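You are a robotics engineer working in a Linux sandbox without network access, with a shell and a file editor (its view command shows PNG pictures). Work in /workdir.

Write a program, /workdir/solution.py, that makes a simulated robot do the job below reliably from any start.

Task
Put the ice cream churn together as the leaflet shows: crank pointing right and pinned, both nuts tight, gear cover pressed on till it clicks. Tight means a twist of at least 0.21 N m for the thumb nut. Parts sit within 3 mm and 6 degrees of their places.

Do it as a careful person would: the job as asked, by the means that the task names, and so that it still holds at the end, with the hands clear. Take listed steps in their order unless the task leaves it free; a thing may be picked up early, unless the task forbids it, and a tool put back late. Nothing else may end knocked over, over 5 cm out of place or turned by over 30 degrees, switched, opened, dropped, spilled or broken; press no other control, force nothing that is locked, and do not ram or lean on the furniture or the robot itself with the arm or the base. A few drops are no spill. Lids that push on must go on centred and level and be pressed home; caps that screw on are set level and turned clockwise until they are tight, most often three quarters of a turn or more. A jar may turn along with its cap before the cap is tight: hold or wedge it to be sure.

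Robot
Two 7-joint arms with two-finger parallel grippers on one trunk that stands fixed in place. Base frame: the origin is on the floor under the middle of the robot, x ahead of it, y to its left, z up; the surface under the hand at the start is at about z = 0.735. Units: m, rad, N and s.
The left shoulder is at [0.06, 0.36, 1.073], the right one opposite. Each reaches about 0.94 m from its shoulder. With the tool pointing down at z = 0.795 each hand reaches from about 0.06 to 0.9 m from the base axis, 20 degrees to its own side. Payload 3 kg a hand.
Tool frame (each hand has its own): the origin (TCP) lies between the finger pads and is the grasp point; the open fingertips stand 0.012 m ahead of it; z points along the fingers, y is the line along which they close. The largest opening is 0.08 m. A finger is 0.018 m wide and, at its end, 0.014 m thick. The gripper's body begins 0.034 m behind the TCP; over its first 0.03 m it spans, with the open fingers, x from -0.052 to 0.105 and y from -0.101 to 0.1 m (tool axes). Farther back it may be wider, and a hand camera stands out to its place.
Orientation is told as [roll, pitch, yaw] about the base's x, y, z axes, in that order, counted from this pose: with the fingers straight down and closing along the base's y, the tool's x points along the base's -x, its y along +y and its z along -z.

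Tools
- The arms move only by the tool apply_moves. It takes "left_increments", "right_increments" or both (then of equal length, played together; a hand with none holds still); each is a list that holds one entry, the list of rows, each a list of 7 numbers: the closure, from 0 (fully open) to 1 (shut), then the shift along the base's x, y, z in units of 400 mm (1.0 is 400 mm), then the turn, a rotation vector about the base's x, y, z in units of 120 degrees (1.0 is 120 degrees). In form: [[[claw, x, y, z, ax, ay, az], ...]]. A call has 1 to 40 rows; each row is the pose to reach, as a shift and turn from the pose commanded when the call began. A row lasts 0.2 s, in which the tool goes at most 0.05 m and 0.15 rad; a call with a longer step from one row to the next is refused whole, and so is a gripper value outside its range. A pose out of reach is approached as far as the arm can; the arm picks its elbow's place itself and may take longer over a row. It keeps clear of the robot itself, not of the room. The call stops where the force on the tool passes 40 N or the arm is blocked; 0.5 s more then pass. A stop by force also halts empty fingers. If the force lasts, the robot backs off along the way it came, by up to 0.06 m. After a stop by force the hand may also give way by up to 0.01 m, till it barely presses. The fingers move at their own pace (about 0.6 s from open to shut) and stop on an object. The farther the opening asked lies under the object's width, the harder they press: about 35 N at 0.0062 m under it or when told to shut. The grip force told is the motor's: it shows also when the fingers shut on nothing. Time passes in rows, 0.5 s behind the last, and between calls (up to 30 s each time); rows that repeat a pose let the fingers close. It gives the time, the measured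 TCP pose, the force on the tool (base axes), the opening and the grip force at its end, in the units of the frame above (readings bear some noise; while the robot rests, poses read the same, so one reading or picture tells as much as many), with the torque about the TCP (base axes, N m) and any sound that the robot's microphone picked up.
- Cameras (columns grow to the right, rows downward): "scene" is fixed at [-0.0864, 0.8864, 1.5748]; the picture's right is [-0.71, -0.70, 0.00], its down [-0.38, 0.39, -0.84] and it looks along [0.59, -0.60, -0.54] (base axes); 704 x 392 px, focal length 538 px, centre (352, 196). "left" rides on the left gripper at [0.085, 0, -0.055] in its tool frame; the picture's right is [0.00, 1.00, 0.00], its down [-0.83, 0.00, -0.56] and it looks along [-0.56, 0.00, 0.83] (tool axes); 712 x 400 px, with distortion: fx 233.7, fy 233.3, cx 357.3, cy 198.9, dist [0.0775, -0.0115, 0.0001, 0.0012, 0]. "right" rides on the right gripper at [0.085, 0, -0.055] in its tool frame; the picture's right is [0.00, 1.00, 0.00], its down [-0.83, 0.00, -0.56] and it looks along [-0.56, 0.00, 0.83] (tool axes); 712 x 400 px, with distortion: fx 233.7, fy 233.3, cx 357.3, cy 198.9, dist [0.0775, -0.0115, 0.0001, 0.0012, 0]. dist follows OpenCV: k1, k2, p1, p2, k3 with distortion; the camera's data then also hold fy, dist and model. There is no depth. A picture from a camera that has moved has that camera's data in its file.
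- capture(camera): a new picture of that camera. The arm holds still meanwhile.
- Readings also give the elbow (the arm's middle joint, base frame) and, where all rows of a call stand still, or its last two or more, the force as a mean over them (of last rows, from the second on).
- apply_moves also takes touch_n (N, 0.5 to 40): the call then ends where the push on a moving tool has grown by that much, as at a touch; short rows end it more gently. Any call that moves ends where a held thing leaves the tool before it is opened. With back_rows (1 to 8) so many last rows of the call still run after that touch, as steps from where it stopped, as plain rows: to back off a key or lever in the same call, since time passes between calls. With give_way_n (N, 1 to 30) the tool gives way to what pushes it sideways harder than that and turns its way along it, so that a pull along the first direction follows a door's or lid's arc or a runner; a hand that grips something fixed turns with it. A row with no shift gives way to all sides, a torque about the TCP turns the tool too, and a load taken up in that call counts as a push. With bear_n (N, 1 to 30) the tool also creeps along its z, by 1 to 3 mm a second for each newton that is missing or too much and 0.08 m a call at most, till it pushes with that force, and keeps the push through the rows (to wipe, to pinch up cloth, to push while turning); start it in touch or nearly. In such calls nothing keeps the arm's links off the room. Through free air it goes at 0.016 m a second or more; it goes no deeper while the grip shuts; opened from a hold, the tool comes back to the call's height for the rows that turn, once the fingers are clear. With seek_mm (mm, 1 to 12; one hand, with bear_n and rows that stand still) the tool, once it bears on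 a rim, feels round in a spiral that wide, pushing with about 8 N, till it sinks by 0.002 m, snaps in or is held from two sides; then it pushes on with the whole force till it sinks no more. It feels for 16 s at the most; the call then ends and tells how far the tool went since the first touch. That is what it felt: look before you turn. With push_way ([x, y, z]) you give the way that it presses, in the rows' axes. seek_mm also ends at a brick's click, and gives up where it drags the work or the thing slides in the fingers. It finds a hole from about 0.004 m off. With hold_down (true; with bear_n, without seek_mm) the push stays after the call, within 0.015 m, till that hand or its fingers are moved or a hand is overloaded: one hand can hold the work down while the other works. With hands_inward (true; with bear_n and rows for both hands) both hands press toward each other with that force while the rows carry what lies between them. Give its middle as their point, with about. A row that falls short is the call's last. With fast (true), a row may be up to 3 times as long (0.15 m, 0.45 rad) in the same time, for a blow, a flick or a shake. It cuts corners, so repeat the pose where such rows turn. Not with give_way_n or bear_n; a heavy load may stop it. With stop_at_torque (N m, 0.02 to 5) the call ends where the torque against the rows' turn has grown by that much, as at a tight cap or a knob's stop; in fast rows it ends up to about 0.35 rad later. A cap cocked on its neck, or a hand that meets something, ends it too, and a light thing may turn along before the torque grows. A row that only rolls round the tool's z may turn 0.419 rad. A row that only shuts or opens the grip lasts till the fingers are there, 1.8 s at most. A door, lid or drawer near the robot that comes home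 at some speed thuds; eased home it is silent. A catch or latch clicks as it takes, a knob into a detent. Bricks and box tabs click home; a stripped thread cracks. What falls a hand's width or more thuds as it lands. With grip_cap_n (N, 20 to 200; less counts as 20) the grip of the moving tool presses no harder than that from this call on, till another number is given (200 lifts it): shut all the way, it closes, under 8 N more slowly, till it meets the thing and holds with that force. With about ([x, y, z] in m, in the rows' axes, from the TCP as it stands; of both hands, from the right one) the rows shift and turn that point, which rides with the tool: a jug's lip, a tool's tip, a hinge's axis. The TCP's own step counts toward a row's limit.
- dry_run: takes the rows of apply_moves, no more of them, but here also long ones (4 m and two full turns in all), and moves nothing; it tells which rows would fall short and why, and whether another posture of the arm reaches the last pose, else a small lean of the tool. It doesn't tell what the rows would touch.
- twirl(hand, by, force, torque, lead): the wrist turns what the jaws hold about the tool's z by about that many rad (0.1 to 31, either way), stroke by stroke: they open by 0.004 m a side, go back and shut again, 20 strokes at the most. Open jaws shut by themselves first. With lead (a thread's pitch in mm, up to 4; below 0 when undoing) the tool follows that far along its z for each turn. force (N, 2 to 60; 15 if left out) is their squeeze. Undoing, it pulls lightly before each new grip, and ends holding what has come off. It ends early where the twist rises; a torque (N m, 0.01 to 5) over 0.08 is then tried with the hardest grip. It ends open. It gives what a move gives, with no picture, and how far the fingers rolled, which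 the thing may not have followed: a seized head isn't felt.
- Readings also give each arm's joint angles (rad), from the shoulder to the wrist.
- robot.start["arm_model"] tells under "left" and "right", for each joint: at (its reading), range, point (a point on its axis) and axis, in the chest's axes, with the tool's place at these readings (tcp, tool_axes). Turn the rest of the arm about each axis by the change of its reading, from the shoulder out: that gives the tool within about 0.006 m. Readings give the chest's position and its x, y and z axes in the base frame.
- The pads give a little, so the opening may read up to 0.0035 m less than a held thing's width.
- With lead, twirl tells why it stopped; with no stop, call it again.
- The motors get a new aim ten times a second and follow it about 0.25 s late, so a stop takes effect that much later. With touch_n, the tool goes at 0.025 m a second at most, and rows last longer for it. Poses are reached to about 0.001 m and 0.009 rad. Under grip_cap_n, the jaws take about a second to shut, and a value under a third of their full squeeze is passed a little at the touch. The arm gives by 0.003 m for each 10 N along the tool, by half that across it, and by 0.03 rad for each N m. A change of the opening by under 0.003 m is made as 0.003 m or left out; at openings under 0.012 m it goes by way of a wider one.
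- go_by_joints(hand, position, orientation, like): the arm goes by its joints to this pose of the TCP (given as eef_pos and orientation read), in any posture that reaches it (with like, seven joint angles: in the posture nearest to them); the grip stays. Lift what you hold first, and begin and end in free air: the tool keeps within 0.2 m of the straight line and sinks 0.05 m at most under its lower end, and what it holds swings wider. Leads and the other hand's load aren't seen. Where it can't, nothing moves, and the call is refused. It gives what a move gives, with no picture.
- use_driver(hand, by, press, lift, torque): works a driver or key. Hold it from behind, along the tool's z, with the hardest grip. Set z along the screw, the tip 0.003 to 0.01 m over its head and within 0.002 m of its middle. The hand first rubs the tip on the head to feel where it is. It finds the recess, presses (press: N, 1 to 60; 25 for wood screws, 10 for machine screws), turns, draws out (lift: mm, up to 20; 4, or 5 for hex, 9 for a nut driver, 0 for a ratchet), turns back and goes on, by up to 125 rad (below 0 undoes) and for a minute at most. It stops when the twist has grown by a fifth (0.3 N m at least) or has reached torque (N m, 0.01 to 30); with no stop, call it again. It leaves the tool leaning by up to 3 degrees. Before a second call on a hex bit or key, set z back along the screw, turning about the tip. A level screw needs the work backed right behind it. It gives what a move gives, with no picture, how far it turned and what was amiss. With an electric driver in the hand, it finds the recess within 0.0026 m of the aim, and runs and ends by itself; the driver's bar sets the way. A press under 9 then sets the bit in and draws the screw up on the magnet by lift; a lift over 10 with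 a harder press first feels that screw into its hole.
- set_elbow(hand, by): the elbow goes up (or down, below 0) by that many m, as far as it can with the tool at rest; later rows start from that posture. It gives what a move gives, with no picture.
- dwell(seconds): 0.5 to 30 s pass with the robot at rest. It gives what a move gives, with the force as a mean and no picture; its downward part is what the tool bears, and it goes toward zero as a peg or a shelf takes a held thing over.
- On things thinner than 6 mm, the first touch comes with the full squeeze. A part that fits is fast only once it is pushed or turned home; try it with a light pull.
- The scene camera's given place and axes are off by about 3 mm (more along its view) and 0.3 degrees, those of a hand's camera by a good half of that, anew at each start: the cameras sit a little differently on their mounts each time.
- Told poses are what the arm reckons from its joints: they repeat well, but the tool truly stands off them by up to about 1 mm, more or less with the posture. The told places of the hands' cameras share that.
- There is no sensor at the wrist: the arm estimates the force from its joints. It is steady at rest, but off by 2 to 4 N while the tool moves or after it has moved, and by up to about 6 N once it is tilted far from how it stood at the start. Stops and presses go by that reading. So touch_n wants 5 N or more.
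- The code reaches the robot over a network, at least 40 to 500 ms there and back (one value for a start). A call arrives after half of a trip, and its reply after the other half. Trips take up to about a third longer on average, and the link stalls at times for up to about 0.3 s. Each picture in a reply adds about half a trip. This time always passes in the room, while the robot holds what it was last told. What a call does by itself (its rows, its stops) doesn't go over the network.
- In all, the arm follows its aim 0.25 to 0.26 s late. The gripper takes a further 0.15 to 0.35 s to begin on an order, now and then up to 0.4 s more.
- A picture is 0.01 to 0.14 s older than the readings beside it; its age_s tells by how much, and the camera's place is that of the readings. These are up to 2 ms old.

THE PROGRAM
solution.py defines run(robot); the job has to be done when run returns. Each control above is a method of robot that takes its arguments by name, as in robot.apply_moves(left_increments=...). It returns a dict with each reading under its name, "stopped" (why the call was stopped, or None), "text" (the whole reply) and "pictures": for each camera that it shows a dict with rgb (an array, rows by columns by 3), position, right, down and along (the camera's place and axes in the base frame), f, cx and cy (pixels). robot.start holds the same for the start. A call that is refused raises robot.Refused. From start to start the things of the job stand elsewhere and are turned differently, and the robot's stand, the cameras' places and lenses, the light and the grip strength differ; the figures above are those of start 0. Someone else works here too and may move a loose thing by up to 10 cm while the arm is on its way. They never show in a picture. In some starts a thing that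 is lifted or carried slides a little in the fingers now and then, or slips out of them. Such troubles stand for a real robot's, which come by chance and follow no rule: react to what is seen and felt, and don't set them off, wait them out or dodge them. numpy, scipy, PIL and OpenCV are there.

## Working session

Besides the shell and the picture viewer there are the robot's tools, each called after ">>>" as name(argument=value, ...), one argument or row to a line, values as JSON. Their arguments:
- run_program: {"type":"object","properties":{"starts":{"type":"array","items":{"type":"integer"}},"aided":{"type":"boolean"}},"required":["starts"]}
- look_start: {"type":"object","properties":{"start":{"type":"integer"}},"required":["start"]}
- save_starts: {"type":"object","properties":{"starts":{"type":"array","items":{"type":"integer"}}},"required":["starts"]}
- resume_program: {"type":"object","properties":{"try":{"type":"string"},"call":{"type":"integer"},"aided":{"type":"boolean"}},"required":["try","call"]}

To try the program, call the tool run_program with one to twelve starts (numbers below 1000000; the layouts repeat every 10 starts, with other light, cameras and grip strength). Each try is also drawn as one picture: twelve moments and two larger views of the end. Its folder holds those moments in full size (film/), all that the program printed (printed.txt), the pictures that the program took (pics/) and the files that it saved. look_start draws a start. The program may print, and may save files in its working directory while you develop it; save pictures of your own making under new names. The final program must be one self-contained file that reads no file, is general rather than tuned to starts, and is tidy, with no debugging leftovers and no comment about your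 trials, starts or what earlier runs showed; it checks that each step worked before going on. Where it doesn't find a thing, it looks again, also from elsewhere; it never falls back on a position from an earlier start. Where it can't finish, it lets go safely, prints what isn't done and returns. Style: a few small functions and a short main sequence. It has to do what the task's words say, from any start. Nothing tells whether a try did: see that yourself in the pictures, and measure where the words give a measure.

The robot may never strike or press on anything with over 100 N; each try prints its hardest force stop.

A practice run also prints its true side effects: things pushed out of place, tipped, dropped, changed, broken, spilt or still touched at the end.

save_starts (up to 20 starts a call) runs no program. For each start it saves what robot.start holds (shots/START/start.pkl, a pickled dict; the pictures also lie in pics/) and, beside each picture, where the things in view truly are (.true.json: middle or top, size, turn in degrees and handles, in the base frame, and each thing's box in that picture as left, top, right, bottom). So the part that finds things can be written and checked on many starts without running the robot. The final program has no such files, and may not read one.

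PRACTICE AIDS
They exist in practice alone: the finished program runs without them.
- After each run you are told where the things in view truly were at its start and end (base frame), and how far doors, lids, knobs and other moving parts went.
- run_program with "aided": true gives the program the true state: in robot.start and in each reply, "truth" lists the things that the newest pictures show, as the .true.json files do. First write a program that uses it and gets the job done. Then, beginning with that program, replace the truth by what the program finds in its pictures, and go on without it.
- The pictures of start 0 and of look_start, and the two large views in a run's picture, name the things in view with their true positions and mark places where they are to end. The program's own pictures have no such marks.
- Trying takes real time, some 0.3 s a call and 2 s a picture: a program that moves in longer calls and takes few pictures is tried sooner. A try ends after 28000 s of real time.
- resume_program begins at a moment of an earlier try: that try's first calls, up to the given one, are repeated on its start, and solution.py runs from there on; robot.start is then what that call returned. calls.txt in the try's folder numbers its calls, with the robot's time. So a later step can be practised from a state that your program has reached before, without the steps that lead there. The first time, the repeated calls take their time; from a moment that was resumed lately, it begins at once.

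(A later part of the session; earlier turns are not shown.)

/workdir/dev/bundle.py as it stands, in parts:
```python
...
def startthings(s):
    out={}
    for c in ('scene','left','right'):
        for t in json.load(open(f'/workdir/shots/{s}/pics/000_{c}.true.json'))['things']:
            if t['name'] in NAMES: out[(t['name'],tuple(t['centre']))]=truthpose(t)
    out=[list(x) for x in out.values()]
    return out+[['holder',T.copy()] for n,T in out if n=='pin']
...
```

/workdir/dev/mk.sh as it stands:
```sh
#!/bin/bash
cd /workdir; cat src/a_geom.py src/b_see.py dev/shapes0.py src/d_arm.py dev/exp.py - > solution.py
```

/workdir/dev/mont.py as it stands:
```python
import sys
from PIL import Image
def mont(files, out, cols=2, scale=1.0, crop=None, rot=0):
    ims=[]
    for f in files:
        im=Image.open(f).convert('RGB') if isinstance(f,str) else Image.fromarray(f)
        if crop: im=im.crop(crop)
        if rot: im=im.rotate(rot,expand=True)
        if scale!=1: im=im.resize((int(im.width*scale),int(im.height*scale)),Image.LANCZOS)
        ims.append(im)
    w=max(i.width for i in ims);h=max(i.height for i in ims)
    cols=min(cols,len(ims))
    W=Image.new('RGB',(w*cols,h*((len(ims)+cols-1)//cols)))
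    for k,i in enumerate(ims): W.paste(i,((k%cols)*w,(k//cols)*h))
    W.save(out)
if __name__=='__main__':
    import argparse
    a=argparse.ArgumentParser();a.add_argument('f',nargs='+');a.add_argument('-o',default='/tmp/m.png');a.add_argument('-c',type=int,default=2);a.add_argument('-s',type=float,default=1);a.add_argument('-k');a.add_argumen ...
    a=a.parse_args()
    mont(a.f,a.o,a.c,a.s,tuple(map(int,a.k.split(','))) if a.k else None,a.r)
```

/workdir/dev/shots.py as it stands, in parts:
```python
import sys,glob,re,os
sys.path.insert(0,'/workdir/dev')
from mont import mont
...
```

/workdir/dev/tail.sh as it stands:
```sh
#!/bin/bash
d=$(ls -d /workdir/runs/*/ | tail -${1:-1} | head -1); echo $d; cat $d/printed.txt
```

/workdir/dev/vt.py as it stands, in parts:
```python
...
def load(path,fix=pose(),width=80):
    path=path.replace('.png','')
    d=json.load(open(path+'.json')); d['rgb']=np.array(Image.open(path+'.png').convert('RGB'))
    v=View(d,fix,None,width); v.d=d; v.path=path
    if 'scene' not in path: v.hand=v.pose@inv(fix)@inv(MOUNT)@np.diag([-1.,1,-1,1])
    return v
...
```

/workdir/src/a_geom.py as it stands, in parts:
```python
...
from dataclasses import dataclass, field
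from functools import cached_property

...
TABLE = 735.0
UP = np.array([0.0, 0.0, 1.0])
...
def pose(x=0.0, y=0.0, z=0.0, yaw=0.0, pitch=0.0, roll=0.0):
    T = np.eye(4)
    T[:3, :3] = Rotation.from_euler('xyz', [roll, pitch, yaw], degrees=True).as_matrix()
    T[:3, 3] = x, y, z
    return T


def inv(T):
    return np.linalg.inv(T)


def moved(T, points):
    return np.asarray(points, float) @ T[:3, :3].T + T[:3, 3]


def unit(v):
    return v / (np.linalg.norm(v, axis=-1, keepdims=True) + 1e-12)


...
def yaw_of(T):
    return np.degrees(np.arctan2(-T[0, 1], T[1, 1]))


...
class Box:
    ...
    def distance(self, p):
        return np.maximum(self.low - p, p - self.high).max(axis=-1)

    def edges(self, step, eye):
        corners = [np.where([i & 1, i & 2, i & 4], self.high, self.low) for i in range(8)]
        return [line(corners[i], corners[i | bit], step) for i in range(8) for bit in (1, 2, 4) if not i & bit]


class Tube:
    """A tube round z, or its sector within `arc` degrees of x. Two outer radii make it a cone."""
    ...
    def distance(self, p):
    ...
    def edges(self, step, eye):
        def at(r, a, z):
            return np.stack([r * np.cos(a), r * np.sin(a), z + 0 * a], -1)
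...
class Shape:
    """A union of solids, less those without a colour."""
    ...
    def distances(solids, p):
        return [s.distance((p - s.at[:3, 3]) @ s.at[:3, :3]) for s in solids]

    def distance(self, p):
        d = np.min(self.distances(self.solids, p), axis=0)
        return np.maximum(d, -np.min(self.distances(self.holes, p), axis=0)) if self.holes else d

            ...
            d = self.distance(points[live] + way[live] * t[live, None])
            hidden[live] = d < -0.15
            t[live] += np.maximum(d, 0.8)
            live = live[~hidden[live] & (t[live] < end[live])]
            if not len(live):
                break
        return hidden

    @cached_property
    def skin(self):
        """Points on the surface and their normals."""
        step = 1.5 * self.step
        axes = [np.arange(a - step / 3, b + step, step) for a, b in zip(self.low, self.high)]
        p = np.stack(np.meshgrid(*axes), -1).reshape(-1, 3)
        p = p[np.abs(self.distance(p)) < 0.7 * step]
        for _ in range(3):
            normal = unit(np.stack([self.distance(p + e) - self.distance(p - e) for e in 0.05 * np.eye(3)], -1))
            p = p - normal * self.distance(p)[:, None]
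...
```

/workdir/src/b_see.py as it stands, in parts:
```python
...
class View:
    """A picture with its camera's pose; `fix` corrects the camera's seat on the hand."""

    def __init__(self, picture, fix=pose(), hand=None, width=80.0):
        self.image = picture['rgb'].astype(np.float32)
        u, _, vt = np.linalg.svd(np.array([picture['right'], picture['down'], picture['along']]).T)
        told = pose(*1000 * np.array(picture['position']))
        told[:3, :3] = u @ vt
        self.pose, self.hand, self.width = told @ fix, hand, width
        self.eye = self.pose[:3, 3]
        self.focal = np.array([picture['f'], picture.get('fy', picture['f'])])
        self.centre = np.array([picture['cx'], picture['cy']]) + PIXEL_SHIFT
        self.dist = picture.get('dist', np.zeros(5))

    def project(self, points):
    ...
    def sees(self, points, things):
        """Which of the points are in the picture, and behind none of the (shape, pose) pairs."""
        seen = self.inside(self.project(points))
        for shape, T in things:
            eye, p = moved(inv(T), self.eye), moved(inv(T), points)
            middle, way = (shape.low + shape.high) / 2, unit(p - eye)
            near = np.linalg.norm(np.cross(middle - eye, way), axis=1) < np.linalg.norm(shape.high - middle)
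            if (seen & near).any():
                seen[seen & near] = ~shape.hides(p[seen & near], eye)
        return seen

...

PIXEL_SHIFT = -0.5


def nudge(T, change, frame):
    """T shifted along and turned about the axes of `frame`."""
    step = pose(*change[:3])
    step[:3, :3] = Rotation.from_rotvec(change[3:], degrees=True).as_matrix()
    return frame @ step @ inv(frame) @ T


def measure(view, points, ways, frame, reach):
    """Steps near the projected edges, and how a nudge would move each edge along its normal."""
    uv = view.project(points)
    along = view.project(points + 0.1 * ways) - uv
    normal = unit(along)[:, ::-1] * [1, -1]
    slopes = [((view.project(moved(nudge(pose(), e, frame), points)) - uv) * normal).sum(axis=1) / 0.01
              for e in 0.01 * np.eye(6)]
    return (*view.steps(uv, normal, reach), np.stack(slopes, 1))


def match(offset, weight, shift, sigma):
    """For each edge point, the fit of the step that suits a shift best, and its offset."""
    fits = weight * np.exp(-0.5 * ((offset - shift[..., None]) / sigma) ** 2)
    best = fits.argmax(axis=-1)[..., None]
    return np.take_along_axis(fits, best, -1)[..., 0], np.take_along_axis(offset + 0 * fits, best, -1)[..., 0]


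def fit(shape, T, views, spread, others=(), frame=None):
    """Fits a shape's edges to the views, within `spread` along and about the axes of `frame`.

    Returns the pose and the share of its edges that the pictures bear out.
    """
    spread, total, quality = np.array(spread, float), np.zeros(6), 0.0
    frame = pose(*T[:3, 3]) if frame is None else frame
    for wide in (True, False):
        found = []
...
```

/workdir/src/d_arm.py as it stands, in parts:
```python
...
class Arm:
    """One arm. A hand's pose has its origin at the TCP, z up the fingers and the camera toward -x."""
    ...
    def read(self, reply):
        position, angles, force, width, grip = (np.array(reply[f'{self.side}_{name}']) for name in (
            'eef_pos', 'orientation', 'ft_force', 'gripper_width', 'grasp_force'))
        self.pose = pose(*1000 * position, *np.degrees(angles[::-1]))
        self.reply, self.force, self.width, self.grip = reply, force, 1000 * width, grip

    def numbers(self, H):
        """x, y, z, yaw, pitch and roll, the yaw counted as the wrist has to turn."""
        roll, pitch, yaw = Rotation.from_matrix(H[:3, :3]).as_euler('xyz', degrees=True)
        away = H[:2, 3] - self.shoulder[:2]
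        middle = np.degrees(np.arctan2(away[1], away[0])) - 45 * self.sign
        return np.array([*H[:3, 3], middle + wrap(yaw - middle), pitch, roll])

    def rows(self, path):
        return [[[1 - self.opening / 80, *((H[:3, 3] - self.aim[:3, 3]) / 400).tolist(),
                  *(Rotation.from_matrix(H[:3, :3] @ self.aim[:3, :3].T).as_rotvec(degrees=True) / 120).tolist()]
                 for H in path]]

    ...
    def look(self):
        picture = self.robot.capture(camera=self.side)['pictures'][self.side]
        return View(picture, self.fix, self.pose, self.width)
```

>>> run_program(
  starts=[0],
  aided=true,
)

```text
start 0: the program ran to its end; ended at 140 s after 93 calls; force stops 2, the hardest at 102 N; side effects: none; picture: runs/010_start0/film.png
truly, at the start (base frame, m): churn tub middle [0.758, 0.097, 0.809], turned -91.0 degrees; cream can middle [0.848, 0.311, 0.784], turned -89.0 degrees; churn dasher middle [0.842, 0.416, 0.799], turned -92.0 degrees; can lid middle [0.733, 0.288, 0.746], turned -98.0 degrees; freezer pack middle [0.764, 0.411, 0.79], turned -91.0 degrees; freezer pack middle [0.691, 0.479, 0.79], turned -79.0 degrees; gear frame middle [0.888, -0.18, 0.745], turned -83.0 degrees; drive gear middle [0.749, -0.131, 0.748], turned -114.0 degrees; churn crank middle [0.679, -0.13, 0.747], turned -90.0 degrees; crank pin middle [0.625, -0.065, 0.753], turned -90.0 degrees; thumb nut middle [0.584, 0.264, 0.744], turned -58.0 degrees; thumb nut middle [0.608, 0.167, 0.744], turned -79.0 degrees; gear cover middle [0.714, -0.258, 0.747], turned -123.0 degrees
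truly, at the end (base frame, m): churn tub middle [0.757, 0.097, 0.809], turned -91.0 degrees; cream can middle [0.755, 0.099, 0.799], turned -132.0 degrees; churn dasher middle [0.754, 0.099, 0.818], turned -94.0 degrees; can lid middle [0.733, 0.288, 0.746], turned -98.0 degrees; freezer pack middle [0.784, 0.087, 0.866], turned -83.0 degrees; freezer pack middle [0.707, 0.099, 0.804], turned 89.0 degrees; gear frame middle [0.888, -0.18, 0.745], turned -83.0 degrees; drive gear middle [0.749, -0.131, 0.748], turned -114.0 degrees; churn crank middle [0.679, -0.13, 0.747], turned -90.0 degrees; crank pin middle [0.625, -0.065, 0.753], turned -90.0 degrees; thumb nut middle [0.584, 0.264, 0.744], turned -58.0 degrees; thumb nut middle [0.608, 0.167, 0.744], turned -79.0 degrees; gear cover middle [0.714, -0.258, 0.747], turned -123.0 degrees
.4  0.8] T [-0.02, -0.22, 0.02] w 0.0 g 27 
   part rel seat [-0.9  1.1 -5.9  0.2  0.4  0.5]
#53 l open [764.1  97.  923.7  -2.5  -0.8  -4.1] F [-1.9  0.7  0.6] T [-0.09, -0.23, -0.03] w 9.9 g 0 
pack seen [ 0.2  1.2  0.  -0.   0.   0. ] q 0.61
#61 l grip [774.3 412.2 840.3  -1.    0.    0.5] F [-0.4 -0.5  1.2] T [0.05, -0.16, 0.02] w 22.4 g 35 
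#64 l STOP [ 814.6  118.2 1004.6   -1.3    0.1    0.9] F [ 0.   0.7 -1.3] T [-0.1, -0.06, -0.07] w 22.4 g 35 left hand out of reach, approached as far as the arm can
   > left hand out of reach, approached as far as the arm can : row 8 (row 8: the arm is stretched; short by 0.021 m and 0.0 rad)
pack in hand [ 4.9  1.2  0.2 -0.8 -3.5  0.7] q 0.53
tub [757.2  98.8 735.   -1.4   0.    0. ] q 0.54
#67 l STOP [817.   99.  966.5  -1.3  -0.3   0.6] F [-1.6 -0.5 -1.4] T [-0.02, -0.19, 0.01] w 22.2 g 35 left hand out of reach, approached as far as the arm can
   > left hand out of reach, approached as far as the arm can : row 2 (row 2: the arm is stretched; short by 0.004 m and 0.07 rad)
#67 l above [817.   99.  966.5  -1.3  -0.3   0.6] F [-1.6 -0.5 -1.4] T [-0.02, -0.19, 0.01] w 22.2 g 35 
   > left hand out of reach, approached as far as the arm can : row 2 (row 2: the arm is stretched; short by 0.004 m and 0.07 rad)
#68 l down [816.6  99.3 964.5  -1.3  -0.3   0.7] F [-1.4 -0.4 -0.4] T [0.08, -0.22, -0.06] w 22.2 g 35 the force on the tool changed by as much as was asked; the c
   part rel seat [  3.7   3.3 110.4  -0.7  -3.8   0.8]
#69 l open [816.3  99.  964.9  -1.4  -0.1   0.5] F [-0.6 -1.2  1.7] T [-0.05, -0.11, -0.05] w 28.4 g 1 
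#70 l STOP [815.1  99.7 972.6  -1.4   0.    0.5] F [-0.1 -1.  -0.1] T [-0.02, -0.11, -0.04] w 28.2 g 0 left hand out of reach, approached as far as the arm can
   > left hand out of reach, approached as far as the arm can : row 2 (row 2: the arm is stretched; short by 0.009 m and 0.0 rad)
pack seen [-0.1  0.8  0.  -0.4  0.   0. ] q 0.63
#78 l grip [700.5 481.6 840.2  10.5   0.    0. ] F [-1.3  1.5  0.6] T [-0.29, -0.33, -0.14] w 22.4 g 35 
pack in hand [ 0.4  0.2  0.   0.1 -0.   0.1] q 0.59
tub [757.7  98.7 735.   -1.3   0.    0. ] q 0.42
#85 l above [696.4 100.3 963.  178.7   0.1   0.3] F [-1.3  0.3 -1. ] T [-0.08, -0.06, -0.04] w 22.4 g 34 
#87 l down [697.1  99.8 854.  178.7   0.2  -0.3] F [-2.1 -1.1  3.2] T [0.15, -0.41, 0.08] w 22.4 g 35 
   part rel seat [-0.2  0.1 -0.2  0.2  0.1 -0.2]
#88 l open [696.9 100.  854.1 178.7   0.1  -0.3] F [-2.  -0.5  0.8] T [0.01, -0.32, 0.04] w 28.4 g 0
```

```bash
cd /workdir; dev/tail.sh | head -30 | cut -c1-220
```

```text
/workdir/runs/010_start0/
fix left [ 0.7 -0.1 -0.3] 0.98
can seen [ 0.8  0.   0.  -0.   0.   0. ] q 0.52
#8 l grip [848.8 311.1 821.1   0.   -8.1   0. ] F [-2.   0.3  2. ] T [0.01, -0.03, 0.15] w 75.9 g 36 
can in hand [-0.7  0.1 -0.  -0.   0.4  0.3] q 0.48
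tub [758.8  98.5 735.   -0.8   0.    0. ] q 0.68
#14 l above [758.9  99.4 943.7 -40.9  -8.5  -0.2] F [-1.2 -1.4 -1.4] T [0.11, -0.12, -0.08] w 75.9 g 35 
#16 l down [758.8  98.8 835.  -40.9  -8.2  -0.1] F [-1.8  0.3  4.7] T [0.06, 0.03, 0.12] w 75.9 g 35 
   part rel seat [-0.6  0.1 -0.1 -0.1  0.3  0.2]
#17 l open [758.7  98.8 835.1 -40.9  -8.2  -0.1] F [-0.9  0.7  1.4] T [-0.09, -0.12, 0.06] w 80.1 g 0 
dasher seen [ 0.2  0.2  0.  -0.5  0.   0. ] q 0.59
#26 l grip [842.5 416.1 854.1  -2.5  -7.9  -0.1] F [-0.4 -0.4  0.9] T [0.0, -0.08, 0.07] w 9.0 g 35 
dasher in hand [ 0.1 -0.1  0.2  0.2  0.6  0.1] q 0.73
tub [758.7  98.9 735.   -0.9   0.    0. ] q 0.62
#32 l above [757.9 100.  971.3  -1.1  -8.5  -0.4] F [-0.8  1.   0.3] T [-0.1, -0.12, 0.04] w 9.0 g 35 
#34 l down [758.3  99.1 871.8  -1.2  -8.5  -0.3] F [-1.2  1.1  1.2] T [-0.29, -0.19, 0.07] w 9.0 g 35 the force on the tool changed by as much as was asked; the c
   part rel seat [ 0.6 -0.1  0.9 -0.2  0.  -0. ]
#35 l open [757.5  99.7 871.6  -1.2  -8.5  -0.3] F [-1.3  1.3  1.3] T [-0.34, -0.18, 0.05] w 18.9 g 0 
#40 l STOP [733.3 288.8 829.5   0.2  -0.1  -0.1] F [-0.2 -0.5 -0.1] T [-0.06, 0.09, -0.02] w 45.1 g 0 the force on the tool passed its limit at 102 N (the reading
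lid seen [ 0.1  0.3  0.  -0.   0.   0. ] q 0.76
#42 l STOP [738.9 284.3 822.5  -1.4  -2.3  -5.3] F [-0.9  0.1  1.2] T [-0.07, -0.04, 0.07] w 45.1 g 0 the force on the tool passed its limit at 49 N (the readings
#43 l STOP [738.8 286.  823.   -1.2  -2.1  -4.7] F [-1.5  0.6  1.3] T [-0.18, -0.14, 0.08] w 45.1 g 0 the force on the tool changed by as much as was asked; the c
#44 l grip [738.8 286.2 823.5  -1.2  -2.2  -4.3] F [-1.7  0.5  2.9] T [-0.31, -0.17, 0.03] w 0.0 g 28 
lid in hand [ 0.5  1.  -0.1  0.  -1.   0.5] q 0.34
tub [757.8  99.3 735.   -1.5   0.    0. ] q 0.68
#50 l above [764.3  96.8 973.2  -2.5  -1.   -4. ] F [-2.7 -0.6  2.9] T [0.01, -0.26, -0.05] w 0.0 g 27 
#52 l down [764.1  97.  922.6  -2.5  -0.8  -4.1] F [-2.2  0.4  0.8] T [-0.02, -0.22, 0.02] w 0.0 g 27 
   part rel seat [-0.9  1.1 -5.9  0.2  0.4  0.5]
#53 l open [764.1  97.  923.7  -2.5  -0.8  -4.1] F [-1.9  0.7  0.6] T [-0.09, -0.23, -0.03] w 9.9 g 0 
pack seen [ 0.2  1.2  0.  -0.   0.   0. ] q 0.61
```

View /workdir/runs/010_start0/film.png

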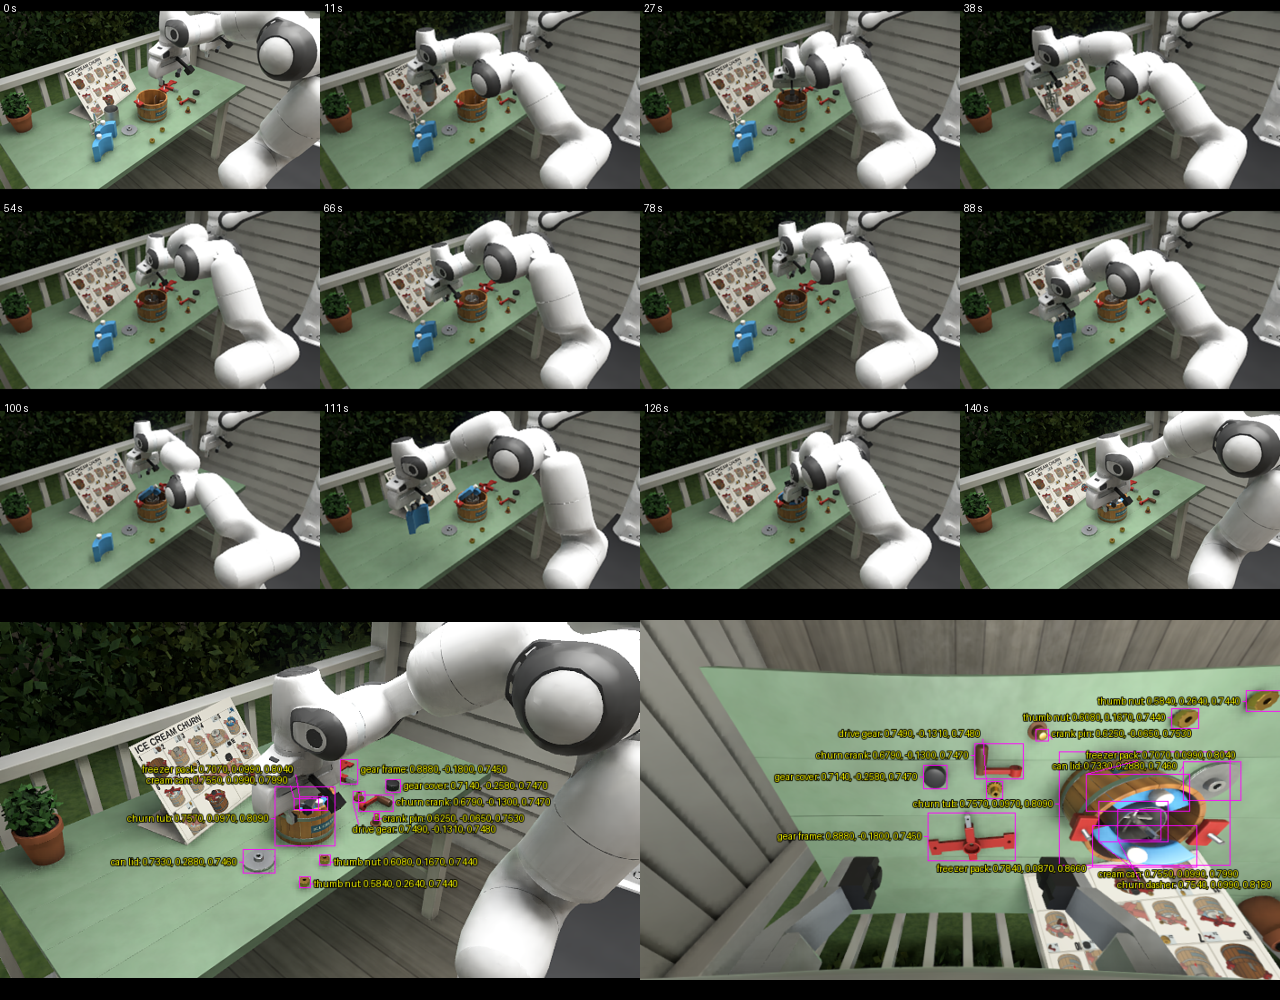

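```bash
cd /workdir; python3 - <<'E'
import json
for s in range(10):
    for c in ('scene','left','right'):
        L=[t for t in json.load(open(f'shots/{s}/pics/000_{c}.true.json'))['things'] if t['name']=='leaflet']
        if L: print(s,{k:L[0][k] for k in L[0] if k not in('box','name')}); break
E
cd dev; python3 - <<'E'
from mont import mont
mont([f'/workdir/shots/{s}/pics/000_scene.png' for s in (1,2,3,5,7,8)],'/tmp/m.png',2)
E
```

```text
8 {'centre': [1.023, 0.231, 0.868], 'size': [0.42, 0.193, 0.265], 'yaw': -87.0, 'tilt': 0, 'foot_top_z': [0.735, 1.0]}
```

View /tmp/m.png

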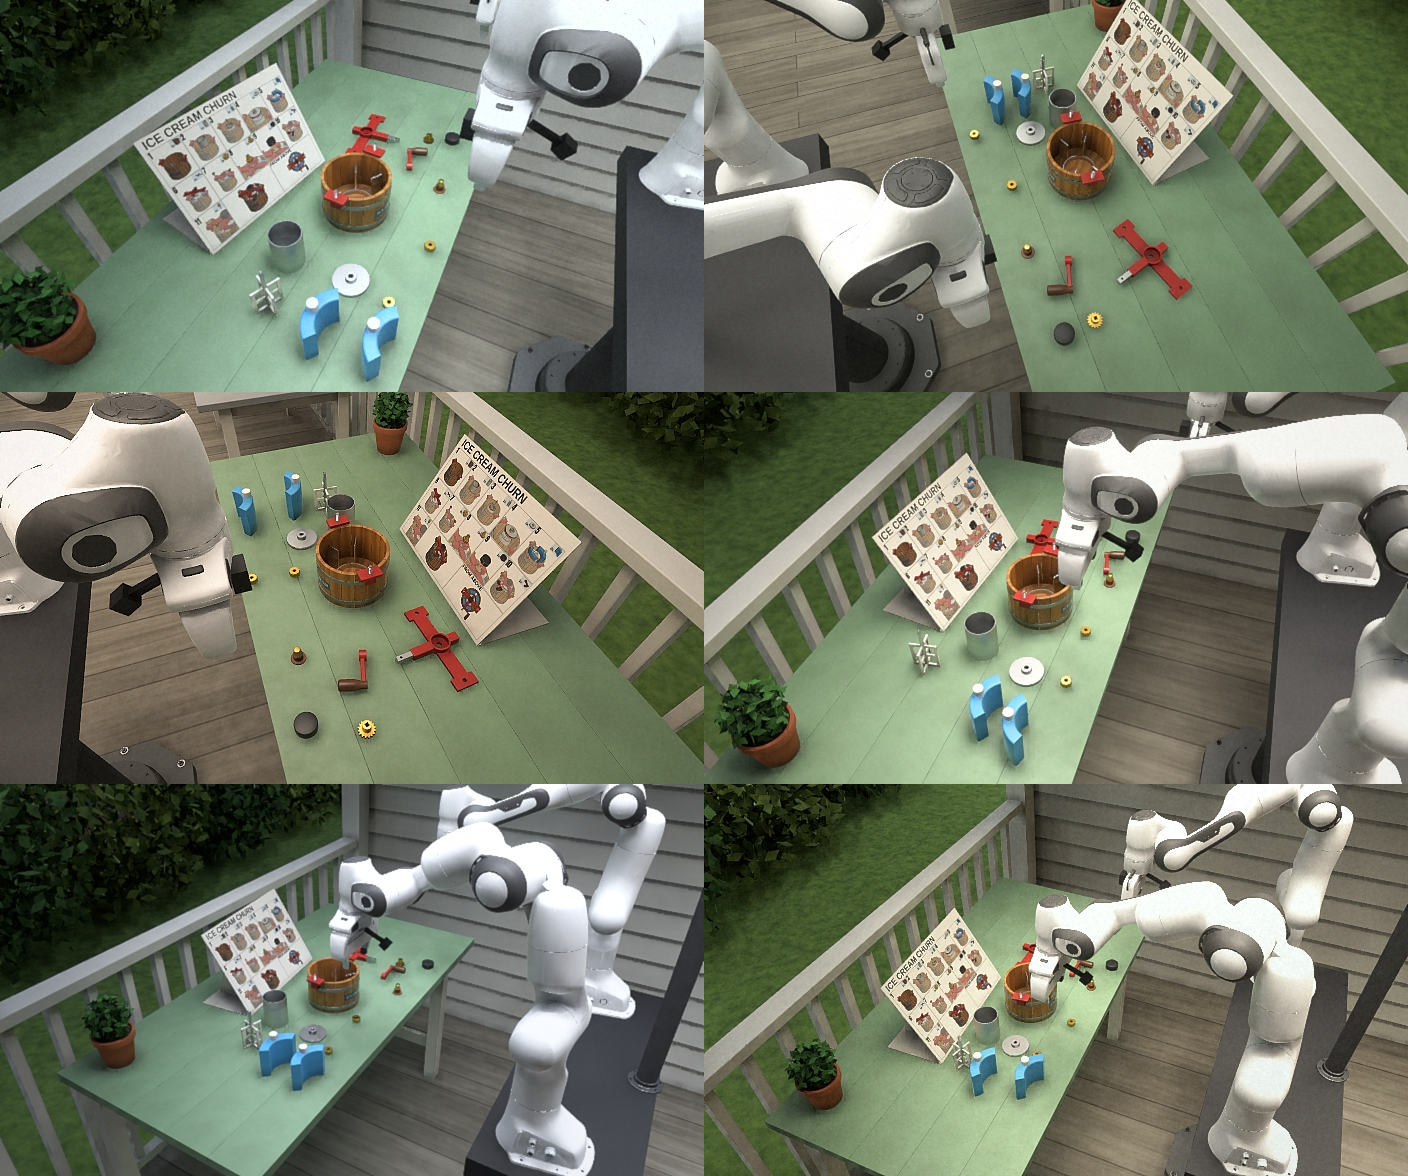

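```bash
cd /workdir; python3 - <<'E'
s=open('src/a_geom.py').read()
a=s.index('    @cached_property\n    def skin')
s=s[:a]+'''    @cache
    def skin(self, step, margin=0.0):
        """Points on the surface, or `margin` off it, and their normals."""
        axes = [np.arange(a - margin - step / 3, b + margin + step, step) for a, b in zip(self.low, self.high)]
        p = np.stack(np.meshgrid(*axes), -1).reshape(-1, 3)
        p = p[np.abs(self.distance(p) - margin) < 0.7 * step]
        for _ in range(3):
            normal = unit(np.stack([self.distance(p + e) - self.distance(p - e) for e in 0.05 * np.eye(3)], -1))
            p = p - normal * (self.distance(p) - margin)[:, None]
        keep = np.abs(self.distance(p) - margin) < 0.1
        return p[keep], normal[keep]
'''
s=s.replace('import cached_property','import cache')
s=s.replace('''        return np.maximum(d, -np.min(self.distances(self.holes, p), axis=0)) if self.holes else d''','''        return np.maximum(d, -np.min(self.distances(self.holes, p), axis=0)) if self.holes else d''')
open('src/a_geom.py','w').write(s)
s=open('src/b_see.py').read()
a=s.index('def fit(')
s=s[:a]+'''def visible_edges(view, things, others, centre, within):
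    """The things' edge points within a distance of `centre` that the view shows, and their directions."""
    points, ways = [], []
    for shape, T in things:
        p, w = shape.edges(moved(inv(T), view.eye))
        points.append(moved(T, p))
        ways.append(w @ T[:3, :3].T)
    points, ways = np.vstack(points), np.vstack(ways)
    keep = np.linalg.norm(points - centre, axis=1) < within
    keep &= np.linalg.norm(np.cross(ways, unit(points - view.eye)), axis=1) > 0.25
    keep[keep] = view.sees(points[keep], [*things, *others])
    return points[keep], ways[keep]


def fit(things, views, frame, spread, others=(), within=999):
    """Fits the edges of (shape, pose) pairs to the views, within `spread` along and about the axes of `frame`.

    Returns the motion that does so, and the share of the edges that the pictures then bear out.
    """
    spread, total, motion, quality = np.array(spread, float), np.zeros(6), pose(), 0.0
    for wide in (True, False):
        placed, found = [(shape, motion @ T) for shape, T in things], []
        for view in views:
            points, ways = visible_edges(view, placed, others, frame[:3, 3], within)
            if len(points) > 5:
                found.append(measure(view, points, ways, frame, 16 if wide else 4))
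        if not found:
            return motion, 0.0
        offset, weight, slopes = (np.concatenate(x) for x in zip(*found))
        slopes, starts = slopes * spread, [np.zeros(6)]
        if wide:
            tries = np.random.default_rng(0).normal(size=(1200, 6)) * np.linspace(0, 1.3, 1200)[:, None]
            few = slice(None, None, 1 + len(offset) // 250)
            scores = match(offset[few], weight[few], tries @ slopes[few].T, 1.6)[0].sum(axis=1)
            starts = tries[np.argsort(-scores)[:8]] * (spread > 0)
        quality = -1
        for start in starts:
            for sigma in (2, 2, 1.5, 1.5, 1.2, 1, 1, 0.8, 0.8, 0.8) if wide else (1,) * 3 + (0.8,) * 8:
                fits, target = match(offset, weight, slopes @ start, sigma)
                start = np.linalg.solve(slopes.T * fits @ slopes + 4 * np.eye(6), slopes.T * fits @ target - 4 * total)
            if fits.mean() > quality:
                quality, change = fits.mean(), start
        motion, total = nudge(change * spread, frame) @ motion, total + change
    return motion, quality
'''
s=s.replace('''def nudge(T, change, frame):
    """T shifted along and turned about the axes of `frame`."""''','''def nudge(change, frame):
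    """The motion that shifts along and turns about the axes of `frame`."""''').replace("return frame @ step @ inv(frame) @ T","return frame @ step @ inv(frame)").replace("nudge(pose(), e, frame)","nudge(e, frame)")
s=s.replace('''    def __init__(self, picture, fix=pose(), hand=None, width=80.0):''','''    def __init__(self, picture, fix=pose(), screens=()):''').replace("self.pose, self.hand, self.width = told @ fix, hand, width","self.pose, self.screens = told @ fix, list(screens)").replace("for shape, T in things:\n            eye, p","for shape, T in [*self.screens, *things]:\n            eye, p")
s=s.replace("np.array([picture['cx'], picture['cy']]) + PIXEL_SHIFT","np.array([picture['cx'], picture['cy']]) - 0.5").replace("PIXEL_SHIFT = -0.5\n\n\n","")
open('src/b_see.py','w').write(s)
E
cat > src/c_parts.py <<'E'


# ---------------------------------------------------------------- parts
# A part's origin is at its foot; its axes are those of the finished churn: x away from the robot, y to the left.

def lying(y, z):
    return pose(0, y, z, pitch=90)


TUB = Shape(
    Tube('wood', 78.2, 85.7, (0, 117)), Tube('wood', 0, 78.3, (0, 14)), Tube('steel', 41.6, 44.3, (0, 26)),
    *[Box('steel', (45.4, 79), (-1.5, 1.5), (0, 83), pose(yaw=a)) for a in (61, 119, -61, -119)],
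    *[Box('red', (-25.7, 25.7), (81.3, 109), (120, 128), pose(yaw=a)) for a in (0, 180)],
    *[Tube('steel', 0, 4, (127.9, 148.3), pose(y=y)) for y in (-97, 97)])
CAN = Shape(Tube('steel', 35.6, 37.7, (0, 98)), Tube('steel', 0, 35.7, (0, 3)))
DASHER = Shape(
    Tube('steel', 0, 4.8, (0, 111)), Box('steel', (-3.5, 3.5), (-3.5, 3.5), (110.9, 126)),
    *[Box('white', (-33.5, 33.5), (-2.2, 2.2), z, pose(yaw=a)) for a in (0, 90) for z in ((0, 8), (36, 43), (68, 75))],
    *[Box('white', (26, 33.5), (-2.2, 2.2), (0, 75), pose(yaw=a)) for a in (0, 90, 180, 270)])
LID = Shape(Tube('white', 5.9, 41.5, (0, 10.7)), Tube('white', 5.9, 12.9, (10.6, 22)))
PACK = Shape(Tube('blue', 47.6, 74, (0, 90.5), pose(-61), arc=55), Tube('white', 0, 11.3, (90.4, 109.5)))
FRAME = Shape(
    Box('red', (-16, 16), (-84.1, 84.1), (0, 8)), Box('red', (-69, 46.5), (-10.6, 10.6), (0, 19)),
    *[Box('red', (-26, 26), (84, 110.8), (0, 8), pose(yaw=a)) for a in (0, 180)],
    Tube('red', 0, 22.8, (0, 20.5)), Tube(None, 0, 18.8, (8, 20.6)),
    Box('steel', (-106, -68.9), (-6, 6), (7, 19)), Tube(None, 0, 2.7, (6.9, 19.1), pose(-96.3)),
    *[Tube(None, 0, r, (-0.1, 8.1), pose(y=y)) for y, r in ((97, 4.5), (-97, 4.5), (0, 5.8))])
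NUT = Shape(Tube('brass', 4.5, 13, (5, 18)), Tube('brass', 4.5, 8, (0, 5.1)))
GEAR = Shape(
    Tube('brass', 0, 15, (0, 7.7)), Tube('brass', 0, 9, (7.6, 26)), Box(None, (-3.9, 3.9), (-3.9, 3.9), (-0.1, 26.1)),
    *[Box('brass', (-17.5, 17.5), (-1, 1), (0, 7.7), pose(yaw=22.5 * i)) for i in range(8)])
COVER = Shape(Tube('black', 0, 19, (0, 4.1)), Tube('black', 0, 22.6, (4, 23)), Tube('black', 0, (22.6, 21.2), (23, 24.5)))
CRANK = Shape(
    Tube('red', 0, 12.4, (-16, 0), lying(0, 12.4)), Box(None, (-16.1, 0.1), (-6.5, 6.5), (5.9, 18.9)),
    Box('red', (-12.5, -4.5), (-70, -10), (5.9, 18.9)),
    *[Tube('wood', 0, r, x, lying(-70, 12.4)) for r, x in ((12, (-60, -25)), ((12, 8.6), (-25, -14.5)), (8.6, (-14.5, -2)))])
PIN = Shape(Tube('steel', 0, 2.2, (0, 20.1)), Tube('brass', 0, 7.4, (20, 35)), Tube('brass', 0, (7.4, 6.3), (35, 36)))
HOLDER = Shape(Tube('wood', 0, 17, (0, 4)), Tube('wood', 0, 10.8, (3.9, 19.6)))
LEAFLET = Shape(Box('paper', (0, 2), (-210, 210), (0, 297), pose(pitch=27)))
HAND = Shape(
    Box('hand', (-22, 22), (-102, 102), (34, 110)), Box('hand', (-32, 32), (-102, 102), (55, 110)),
    Box('hand', (-112, -72), (-16, 16), (44, 86)), Box('hand', (-85, -20), (-10, 10), (65, 100)),
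    Box('hand', (30, 54), (-18, 18), (44, 83)), Tube('hand', 0, 48, (110, 200)), Box('hand', (-40, 40), (-90, 90), (110, 170)))


@cache
def fingers(opening):
    return Shape(*[Box('hand', (-wide, wide), (opening / 2, opening / 2 + thick), z, pose(yaw=a)) for a in (0, 180)
                   for wide, thick, z in ((9.5, 14, (-12, 0)), (11, 17, (0, 12)), (11, 23, (12, 24)), (11, 29, (24, 40)))])


def all_round(z):
    return [pose(z=z, yaw=a) for a in range(0, 360, 15)]


def both_ways(G):
    return [G, G @ pose(yaw=180)]


@dataclass(eq=False)
class Part:
    name: str
    shape: Shape
    period: int = 360       # the turn after which it is the same again; 0 for round parts
    grips: list = ()        # poses of the hand on it
    width: float = 0        # between the fingers
    parent: 'Part' = None   # what it goes onto
    seat: np.ndarray = None  # its place there
    entry: tuple = ()       # the shift from that place to where it stands free
    pose: np.ndarray = None
    mounted: bool = False

    @property
    def body(self):
        return self.shape, self.pose

    def turns(self):
        return [pose(yaw=a) for a in range(0, 360, self.period or 15)]


def churn():
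    """The parts in the order of the leaflet."""
    tub = Part('tub', TUB, 180, mounted=True)
    can = Part('can', CAN, 0, [pose(z=86)], 76, tub, pose(z=14), (0, 0, 104))
    dasher = Part('dasher', DASHER, 90, [pose(z=119)], 9, tub, pose(z=17.5), (0, 0, 96))
    lid = Part('lid', LID, 0, [pose(z=24)], 26, tub, pose(z=105), (0, 0, 41))
    packs = [Part('pack', PACK, 360, all_round(106), 22.5, tub, pose(yaw=a) @ pose(61, 0, 14), (0, 0, 104)) for a in (0, 180)]
    frame = Part('frame', FRAME, 360, both_ways(pose(-37, 0, 14)), 21, tub, pose(z=128), (0, 0, 21))
    nuts = [Part('nut', NUT, 0, [pose(z=14.5)], 27, tub, pose(0, y, 136), (0, 0, 13)) for y in (97, -97)]
    gear = Part('gear', GEAR, 90, all_round(26)[:6], 18, dasher, pose(z=118.5), (0, 0, 13))
    cover = Part('cover', COVER, 0, [pose(z=19)], 45, frame, pose(z=16.5), (0, 0, 19))
    crank = Part('crank', CRANK, 360, both_ways(pose(-8.5, -27, 16, 90)), 8, frame, pose(-71, 0, 0.6), (-38, 0, 0))
    pin = Part('pin', PIN, 0, [pose(z=37)], 15, frame, pose(-96.3, 0, -1), (0, 0, 21))
    return [tub, can, dasher, lid, *packs, frame, *nuts, gear, cover, crank, pin]
E
python3 - <<'E'
s=open('/workdir/src/d_arm.py').read()
s=s.replace("return View(picture, self.fix, self.pose, self.width)","return View(picture, self.fix, [(fingers(round(self.width) - 2), self.pose @ pose(z=-1))])")
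s=s.replace('''    def rows(self, path):''','''    def slack(self, H):
        """How much farther the arm could stretch at this pose."""
        wrist = moved(inv(H), self.shoulder) - 207 * UP
        return 719 - np.hypot(wrist[2], np.hypot(wrist[0], wrist[1]) - 88)

    def strain(self, H):
        """What it costs to stand so: little in the middle of the arm's ranges, infinite beyond them."""
        away = H[:2, 3] - self.shoulder[:2]
        turn = self.numbers(H)[3] - np.degrees(np.arctan2(away[1], away[0]))
        if self.slack(H) < 7 or abs(turn + 45 * self.sign) > 150 or H[2, 2] < 0.45:
            return np.inf
        return abs(turn) / 120 + max(0, 30 - self.slack(H)) / 12

    def rows(self, path):''')
open('/workdir/src/d_arm.py','w').write(s)
E
cat > src/e_plan.py <<'E'


# ---------------------------------------------------------------- planning

class Relief:
    """The heights of things over the table, on a grid of 2 mm."""

    def __init__(self, bodies):
        self.top = np.full((500, 900), TABLE)
        for shape, T in bodies:
            points = moved(T, shape.skin(6 if shape is LEAFLET else 1.5)[0])
            np.maximum.at(self.top, self.cells(points), points[:, 2])

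    def cells(self, points):
        return tuple(((points[:, :2] - [300, -900]) / 2).astype(int).clip(0, np.array(self.top.shape) - 1).T)

    def under(self, points):
        """Whether the points can be lowered to where they are."""
        return (points[:, 2] > self.top[self.cells(points)]).all()

    def risk(self, H, opening):
        """What it costs to lower a hand to this pose: nothing with room to spare, infinite if it would hit."""
        for cost, (finger_room, hand_room) in ((0, (4, 14)), (0.7, (2, 8)), (2, (0, 4))):
            if self.under(moved(H, hand_points(round(opening), finger_room, hand_room))):
                return cost
        return np.inf


@cache
def hand_points(opening, finger_room, hand_room):
    """Points round the hand's underside with that much room; fingertips need none below or between them."""
    tips = fingers(opening).skin(2, finger_room)[0]
    tips = tips[(np.abs(tips[:, 1]) > opening / 2 + 4) & (tips[:, 2] > -12.1)]
    body, normals = HAND.skin(5, hand_room)
    return np.vstack([tips, body[normals[:, 2] < 0.5]])


@dataclass
class Plan:
    cost: float
    arm: Arm
    start: np.ndarray  # the part's pose where it is
    grip: np.ndarray   # the hand's pose on the part
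    end: np.ndarray    # the part's pose where it goes


def jaw_gap(part):
    return min(80, part.width + 16)


def best_stance(arm, relief, places, grip, opening, lift, entry=(0, 0, 0)):
    """The cost of the easiest of a part's equal poses for this grip, and that pose."""
    best = np.inf, None
    for cost, i in sorted((arm.strain(T @ grip), i) for i, T in enumerate(places)):
        if cost >= best[0]:
            break
        H = places[i] @ grip
        if abs(H[2, 1]) < 0.3 and arm.slack(pose(z=lift - H[2, 3]) @ H) > 0:
            cost += relief.risk(H, opening)
            cost += relief.risk(places[i] @ pose(*entry) @ grip, opening) if any(entry[:2]) else 0
            best = min(best, (cost, places[i]), key=lambda b: b[0])
    return best


def plan_move(arms, part, start, end, relief_here, relief_there, entry=(0, 0, 0), leans=range(-48, 49, 8)):
    """The easiest way to take a part from one pose to another in one grip, or None."""
    best = None
    starts, ends = ([T @ turn for turn in part.turns()] for T in (start, end))
    for lean, arm, grip in product(sorted(leans, key=abs), arms, part.grips):
        cost = abs(lean) / 16
        if best and cost >= best.cost:
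            break
        grip = grip @ pose(pitch=lean)
        grip = pose(z=max(0, 11 * abs(np.sin(np.radians(lean))) + 12 * np.cos(np.radians(lean)) - 12)) @ grip
        lift = TABLE + 160 + grip[2, 3]
        put, there = best_stance(arm, relief_there, ends, grip, min(80, part.width + 6), lift, entry)
        pick, here = best_stance(arm, relief_here, starts, grip, jaw_gap(part), lift) if put < np.inf else (put, None)
        if cost + put + pick < (best.cost if best else np.inf):
            best = Plan(cost + put + pick, arm, here, grip, there)
    return best
E
sed -i 's/^from functools import cache/from functools import cache\nfrom itertools import product/' src/a_geom.py
cat > dev/vt.py <<'E'
import sys, json, glob, time, os, pickle
sys.path.insert(0,'/workdir/dev')
from PIL import Image
from mont import mont
for f in sorted(glob.glob('/workdir/src/*.py')): exec(compile(open(f).read(),f,'exec'))
np.set_printoptions(precision=1,suppress=True,linewidth=200)
MOUNT=np.eye(4); MOUNT[:3,:3]=np.array([[0,1,0],[-0.8268,0,-0.5625],[-0.5625,0,0.8268]]).T; MOUNT[:3,3]=[85,0,-55]
def nums(T): return np.r_[T[:3,3],Rotation.from_matrix(T[:3,:3]).as_euler('xyz',degrees=True)[::-1]]
def load(path,fix=pose(),width=80):
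    path=path.replace('.png','')
    d=json.load(open(path+'.json')); d['rgb']=np.array(Image.open(path+'.png').convert('RGB'))
    v=View(d,fix); v.d=d; v.path=path
    if 'scene' not in path:
        v.hand=v.pose@inv(fix)@inv(MOUNT)@np.diag([-1.,1,-1,1]); v.screens=[(fingers(round(width)-2),v.hand@pose(z=-1))]
    return v
def overlay(view,things,S=4,margin=15,others=(),box=None,maxw=700):
    uv=view.project(visible_edges(view,things,others,view.eye,9999)[0]); H,W=view.image.shape[:2]
    if len(uv)==0 and not box: return np.zeros((10,10,3),np.uint8)
    if box: x0,y0,x1,y1=box
    else: x0,y0=np.maximum(uv.min(0)-margin,0).astype(int); x1,y1=np.minimum(uv.max(0)+margin,[W,H]).astype(int)
    S=min(S,maxw/max(x1-x0,y1-y0))
    im=cv2.resize(view.image[y0:y1,x0:x1],None,fx=S,fy=S,interpolation=cv2.INTER_CUBIC).clip(0,255).astype(np.uint8)
    for u in (uv-[x0,y0]+0.5)*S-0.5: cv2.circle(im,tuple(np.round(u*16).astype(int)),12 if S>2 else 7,(255,0,255),-1,cv2.LINE_AA,4)
    return im
NAMES={'churn tub':'tub','cream can':'can','churn dasher':'dasher','can lid':'lid','freezer pack':'pack','gear frame':'frame','drive gear':'gear','churn crank':'crank','crank pin':'pin','thumb nut':'nut','gear cover':'cover','leaflet':'leaflet'}
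OFF={'frame':(30,0),'crank':(30,35),'pack':(10,0),'leaflet':(-96,0)}
def truthpose(t):
    n=NAMES[t['name']]; return n,pose(t['centre'][0]*1000,t['centre'][1]*1000,t['foot_top_z'][0]*1000,t['yaw']+90)@pose(*OFF.get(n,(0,0)))
def startthings(s):
    out={}
    for c in ('scene','left','right'):
        for t in json.load(open(f'/workdir/shots/{s}/pics/000_{c}.true.json'))['things']:
            if t['name'] in NAMES: out[(t['name'],tuple(t['centre']))]=truthpose(t)
    return [list(x) for x in out.values()]
class FakeRobot:
    def __init__(s,n): s.start=pickle.load(open(f'/workdir/shots/{n}/start.pkl','rb'))
E
cat > dev/t7.py <<'E'
from vt import *
for s in range(10):
    t0=time.time()
    rb=FakeRobot(s); arms=[Arm(rb,'left'),Arm(rb,'right')]; parts=churn(); th=startthings(s)
    for p in parts:
        c=[x for x in th if x[0]==p.name]; c.sort(key=lambda x:-x[1][0,3]); p.pose=c[0][1]; th=[x for x in th if x is not c[0]]
    extra=[(HOLDER,parts[-1].pose),(LEAFLET,pose(925,200,TABLE))]
    tub=parts[0]; tub.pose=pose(float(sys.argv[1]),float(sys.argv[2]),TABLE,yaw_of(tub.pose))
    out=[]
    for p in parts[1:]:
        here=Relief([q.body for q in parts]+extra); there=Relief([q.body for q in parts if q is not p]+extra)
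        end=p.parent.pose@p.seat
        pl=plan_move(arms,p,p.pose,end,here,there,p.entry,*([[0]] if p.name=='nut' else []))
        out.append(p.name+(' NONE' if not pl else ' %s%.1f/%.0f/%.0f>%.0f'%(pl.arm.side[0],pl.cost,nums(pl.grip)[4],yaw_of(pl.start@pl.grip),yaw_of(pl.end@pl.grip))))
        p.pose=end
    print(s,' | '.join(out),'%.0fs'%(time.time()-t0))
E
cd dev; python3 t7.py 720 80
```

```text
0 can l1.6/0/-29>-46 | dasher l0.7/-8/-2>-1 | lid l0.6/0/-68>-16 | pack l2.2/0/-1>-1 | pack l3.3/0/11>179 | frame r3.2/-24/7>-1 | nut NONE | nut l0.0/0/-13>-31 | gear r1.1/-8/51>74 | cover r0.6/-8/12>29 | crank r2.4/0/90>89 | pin r1.3/-16/60>44 8s
1 can l2.5/-8/7>-49 | dasher l0.9/-8/-27>-4 | lid l0.4/0/-43>-19 | pack l2.2/0/-5>-4 | pack l3.4/0/-2>176 | frame r3.9/-16/3>-4 | nut l0.1/0/3>-19 | nut NONE | gear r0.8/-8/9>-4 | cover r0.6/-8/3>41 | crank r2.6/0/110>86 | pin r0.8/-8/60>41 2s
2 can l1.5/-8/-0>-50 | dasher l0.7/-8/-2>-5 | lid NONE | pack l2.2/0/-2>-5 | pack l3.1/16/-1>175 | frame r2.1/-16/18>-5 | nut NONE | nut l0.1/0/-6>-35 | gear r0.7/-8/11>10 | cover r0.6/-8/15>40 | crank r2.3/0/73>85 | pin r0.8/-8/60>40 2s
3 can l1.6/-8/-28>-42 | dasher l0.5/0/-4>3 | lid l0.4/0/39>-27 | pack l2.4/0/-11>3 | pack l3.0/16/3>-177 | frame r5.7/-24/5>3 | nut NONE | nut l0.0/0/-21>-27 | gear r0.8/-8/13>3 | cover r0.5/-8/16>33 | crank r2.3/0/72>93 | pin r2.0/-16/60>33 2s
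4 can l3.2/16/-156>-48 | dasher l0.9/-8/-7>-3 | lid l1.3/0/68>-18 | pack l2.2/0/-4>-3 | pack l3.4/0/25>177 | frame r2.2/-16/-13>-3 | nut l0.1/0/1>-18 | nut l0.1/0/-6>-33 | gear r0.6/-8/12>27 | cover r0.6/-8/5>27 | crank l2.3/0/-88>-93 | pin r1.2/0/75>27 2s
5 can l1.5/-8/-6>-47 | dasher l8.1/48/-169>178 | lid l0.5/0/-54>-17 | pack l2.2/0/-1>-2 | pack l3.3/0/15>178 | frame r1.1/-8/4>-2 | nut NONE | nut l0.1/0/-11>-32 | gear r0.6/-8/22>28 | cover r0.6/-8/11>28 | crank l2.2/0/-75>-92 | pin r1.3/-16/60>43 2s
6 can l1.2/0/-3>-32 | dasher l0.8/-8/3>13 | lid l0.4/0/-41>-17 | pack l2.3/0/-2>13 | pack l3.3/0/-7>-167 | frame r1.5/-16/2>13 | nut NONE | nut l0.2/0/-3>-32 | gear r0.8/-8/25>13 | cover l0.6/-8/-47>-17 | crank r2.8/-16/87>103 | pin r3.3/-32/90>43 3s
7 can l3.1/-8/-12>-48 | dasher l1.2/-8/-17>-3 | lid l0.9/0/-113>-18 | pack l2.4/0/-18>-3 | pack l3.5/0/-13>177 | frame r1.4/-16/3>-3 | nut NONE | nut l0.0/0/-1>-33 | gear r0.7/-8/30>27 | cover r0.6/-8/8>27 | crank r2.5/0/94>87 | pin r1.2/0/75>27 2s
8 can l1.3/0/-2>-37 | dasher l0.9/-8/-14>8 | lid l0.6/0/-75>-22 | pack l2.3/0/-3>8 | pack l3.4/0/-16>-172 | frame r1.6/-16/-1>8 | nut l0.2/0/-26>-22 | nut NONE | gear r0.8/-8/21>8 | cover l0.1/0/-47>-22 | crank r2.5/0/91>98 | pin r2.5/-32/90>38 2s
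9 can l1.5/-8/-4>-52 | dasher l1.1/-16/5>-7 | lid l1.8/8/-59>-37 | pack l2.2/0/15>-7 | pack l3.5/0/-8>173 | frame r2.8/-24/1>-7 | nut l0.2/0/-17>-22 | nut NONE | gear r0.6/-8/10>38 | cover r0.5/-8/8>38 | crank r2.6/-16/89>83 | pin r0.9/-8/75>38 2s
```

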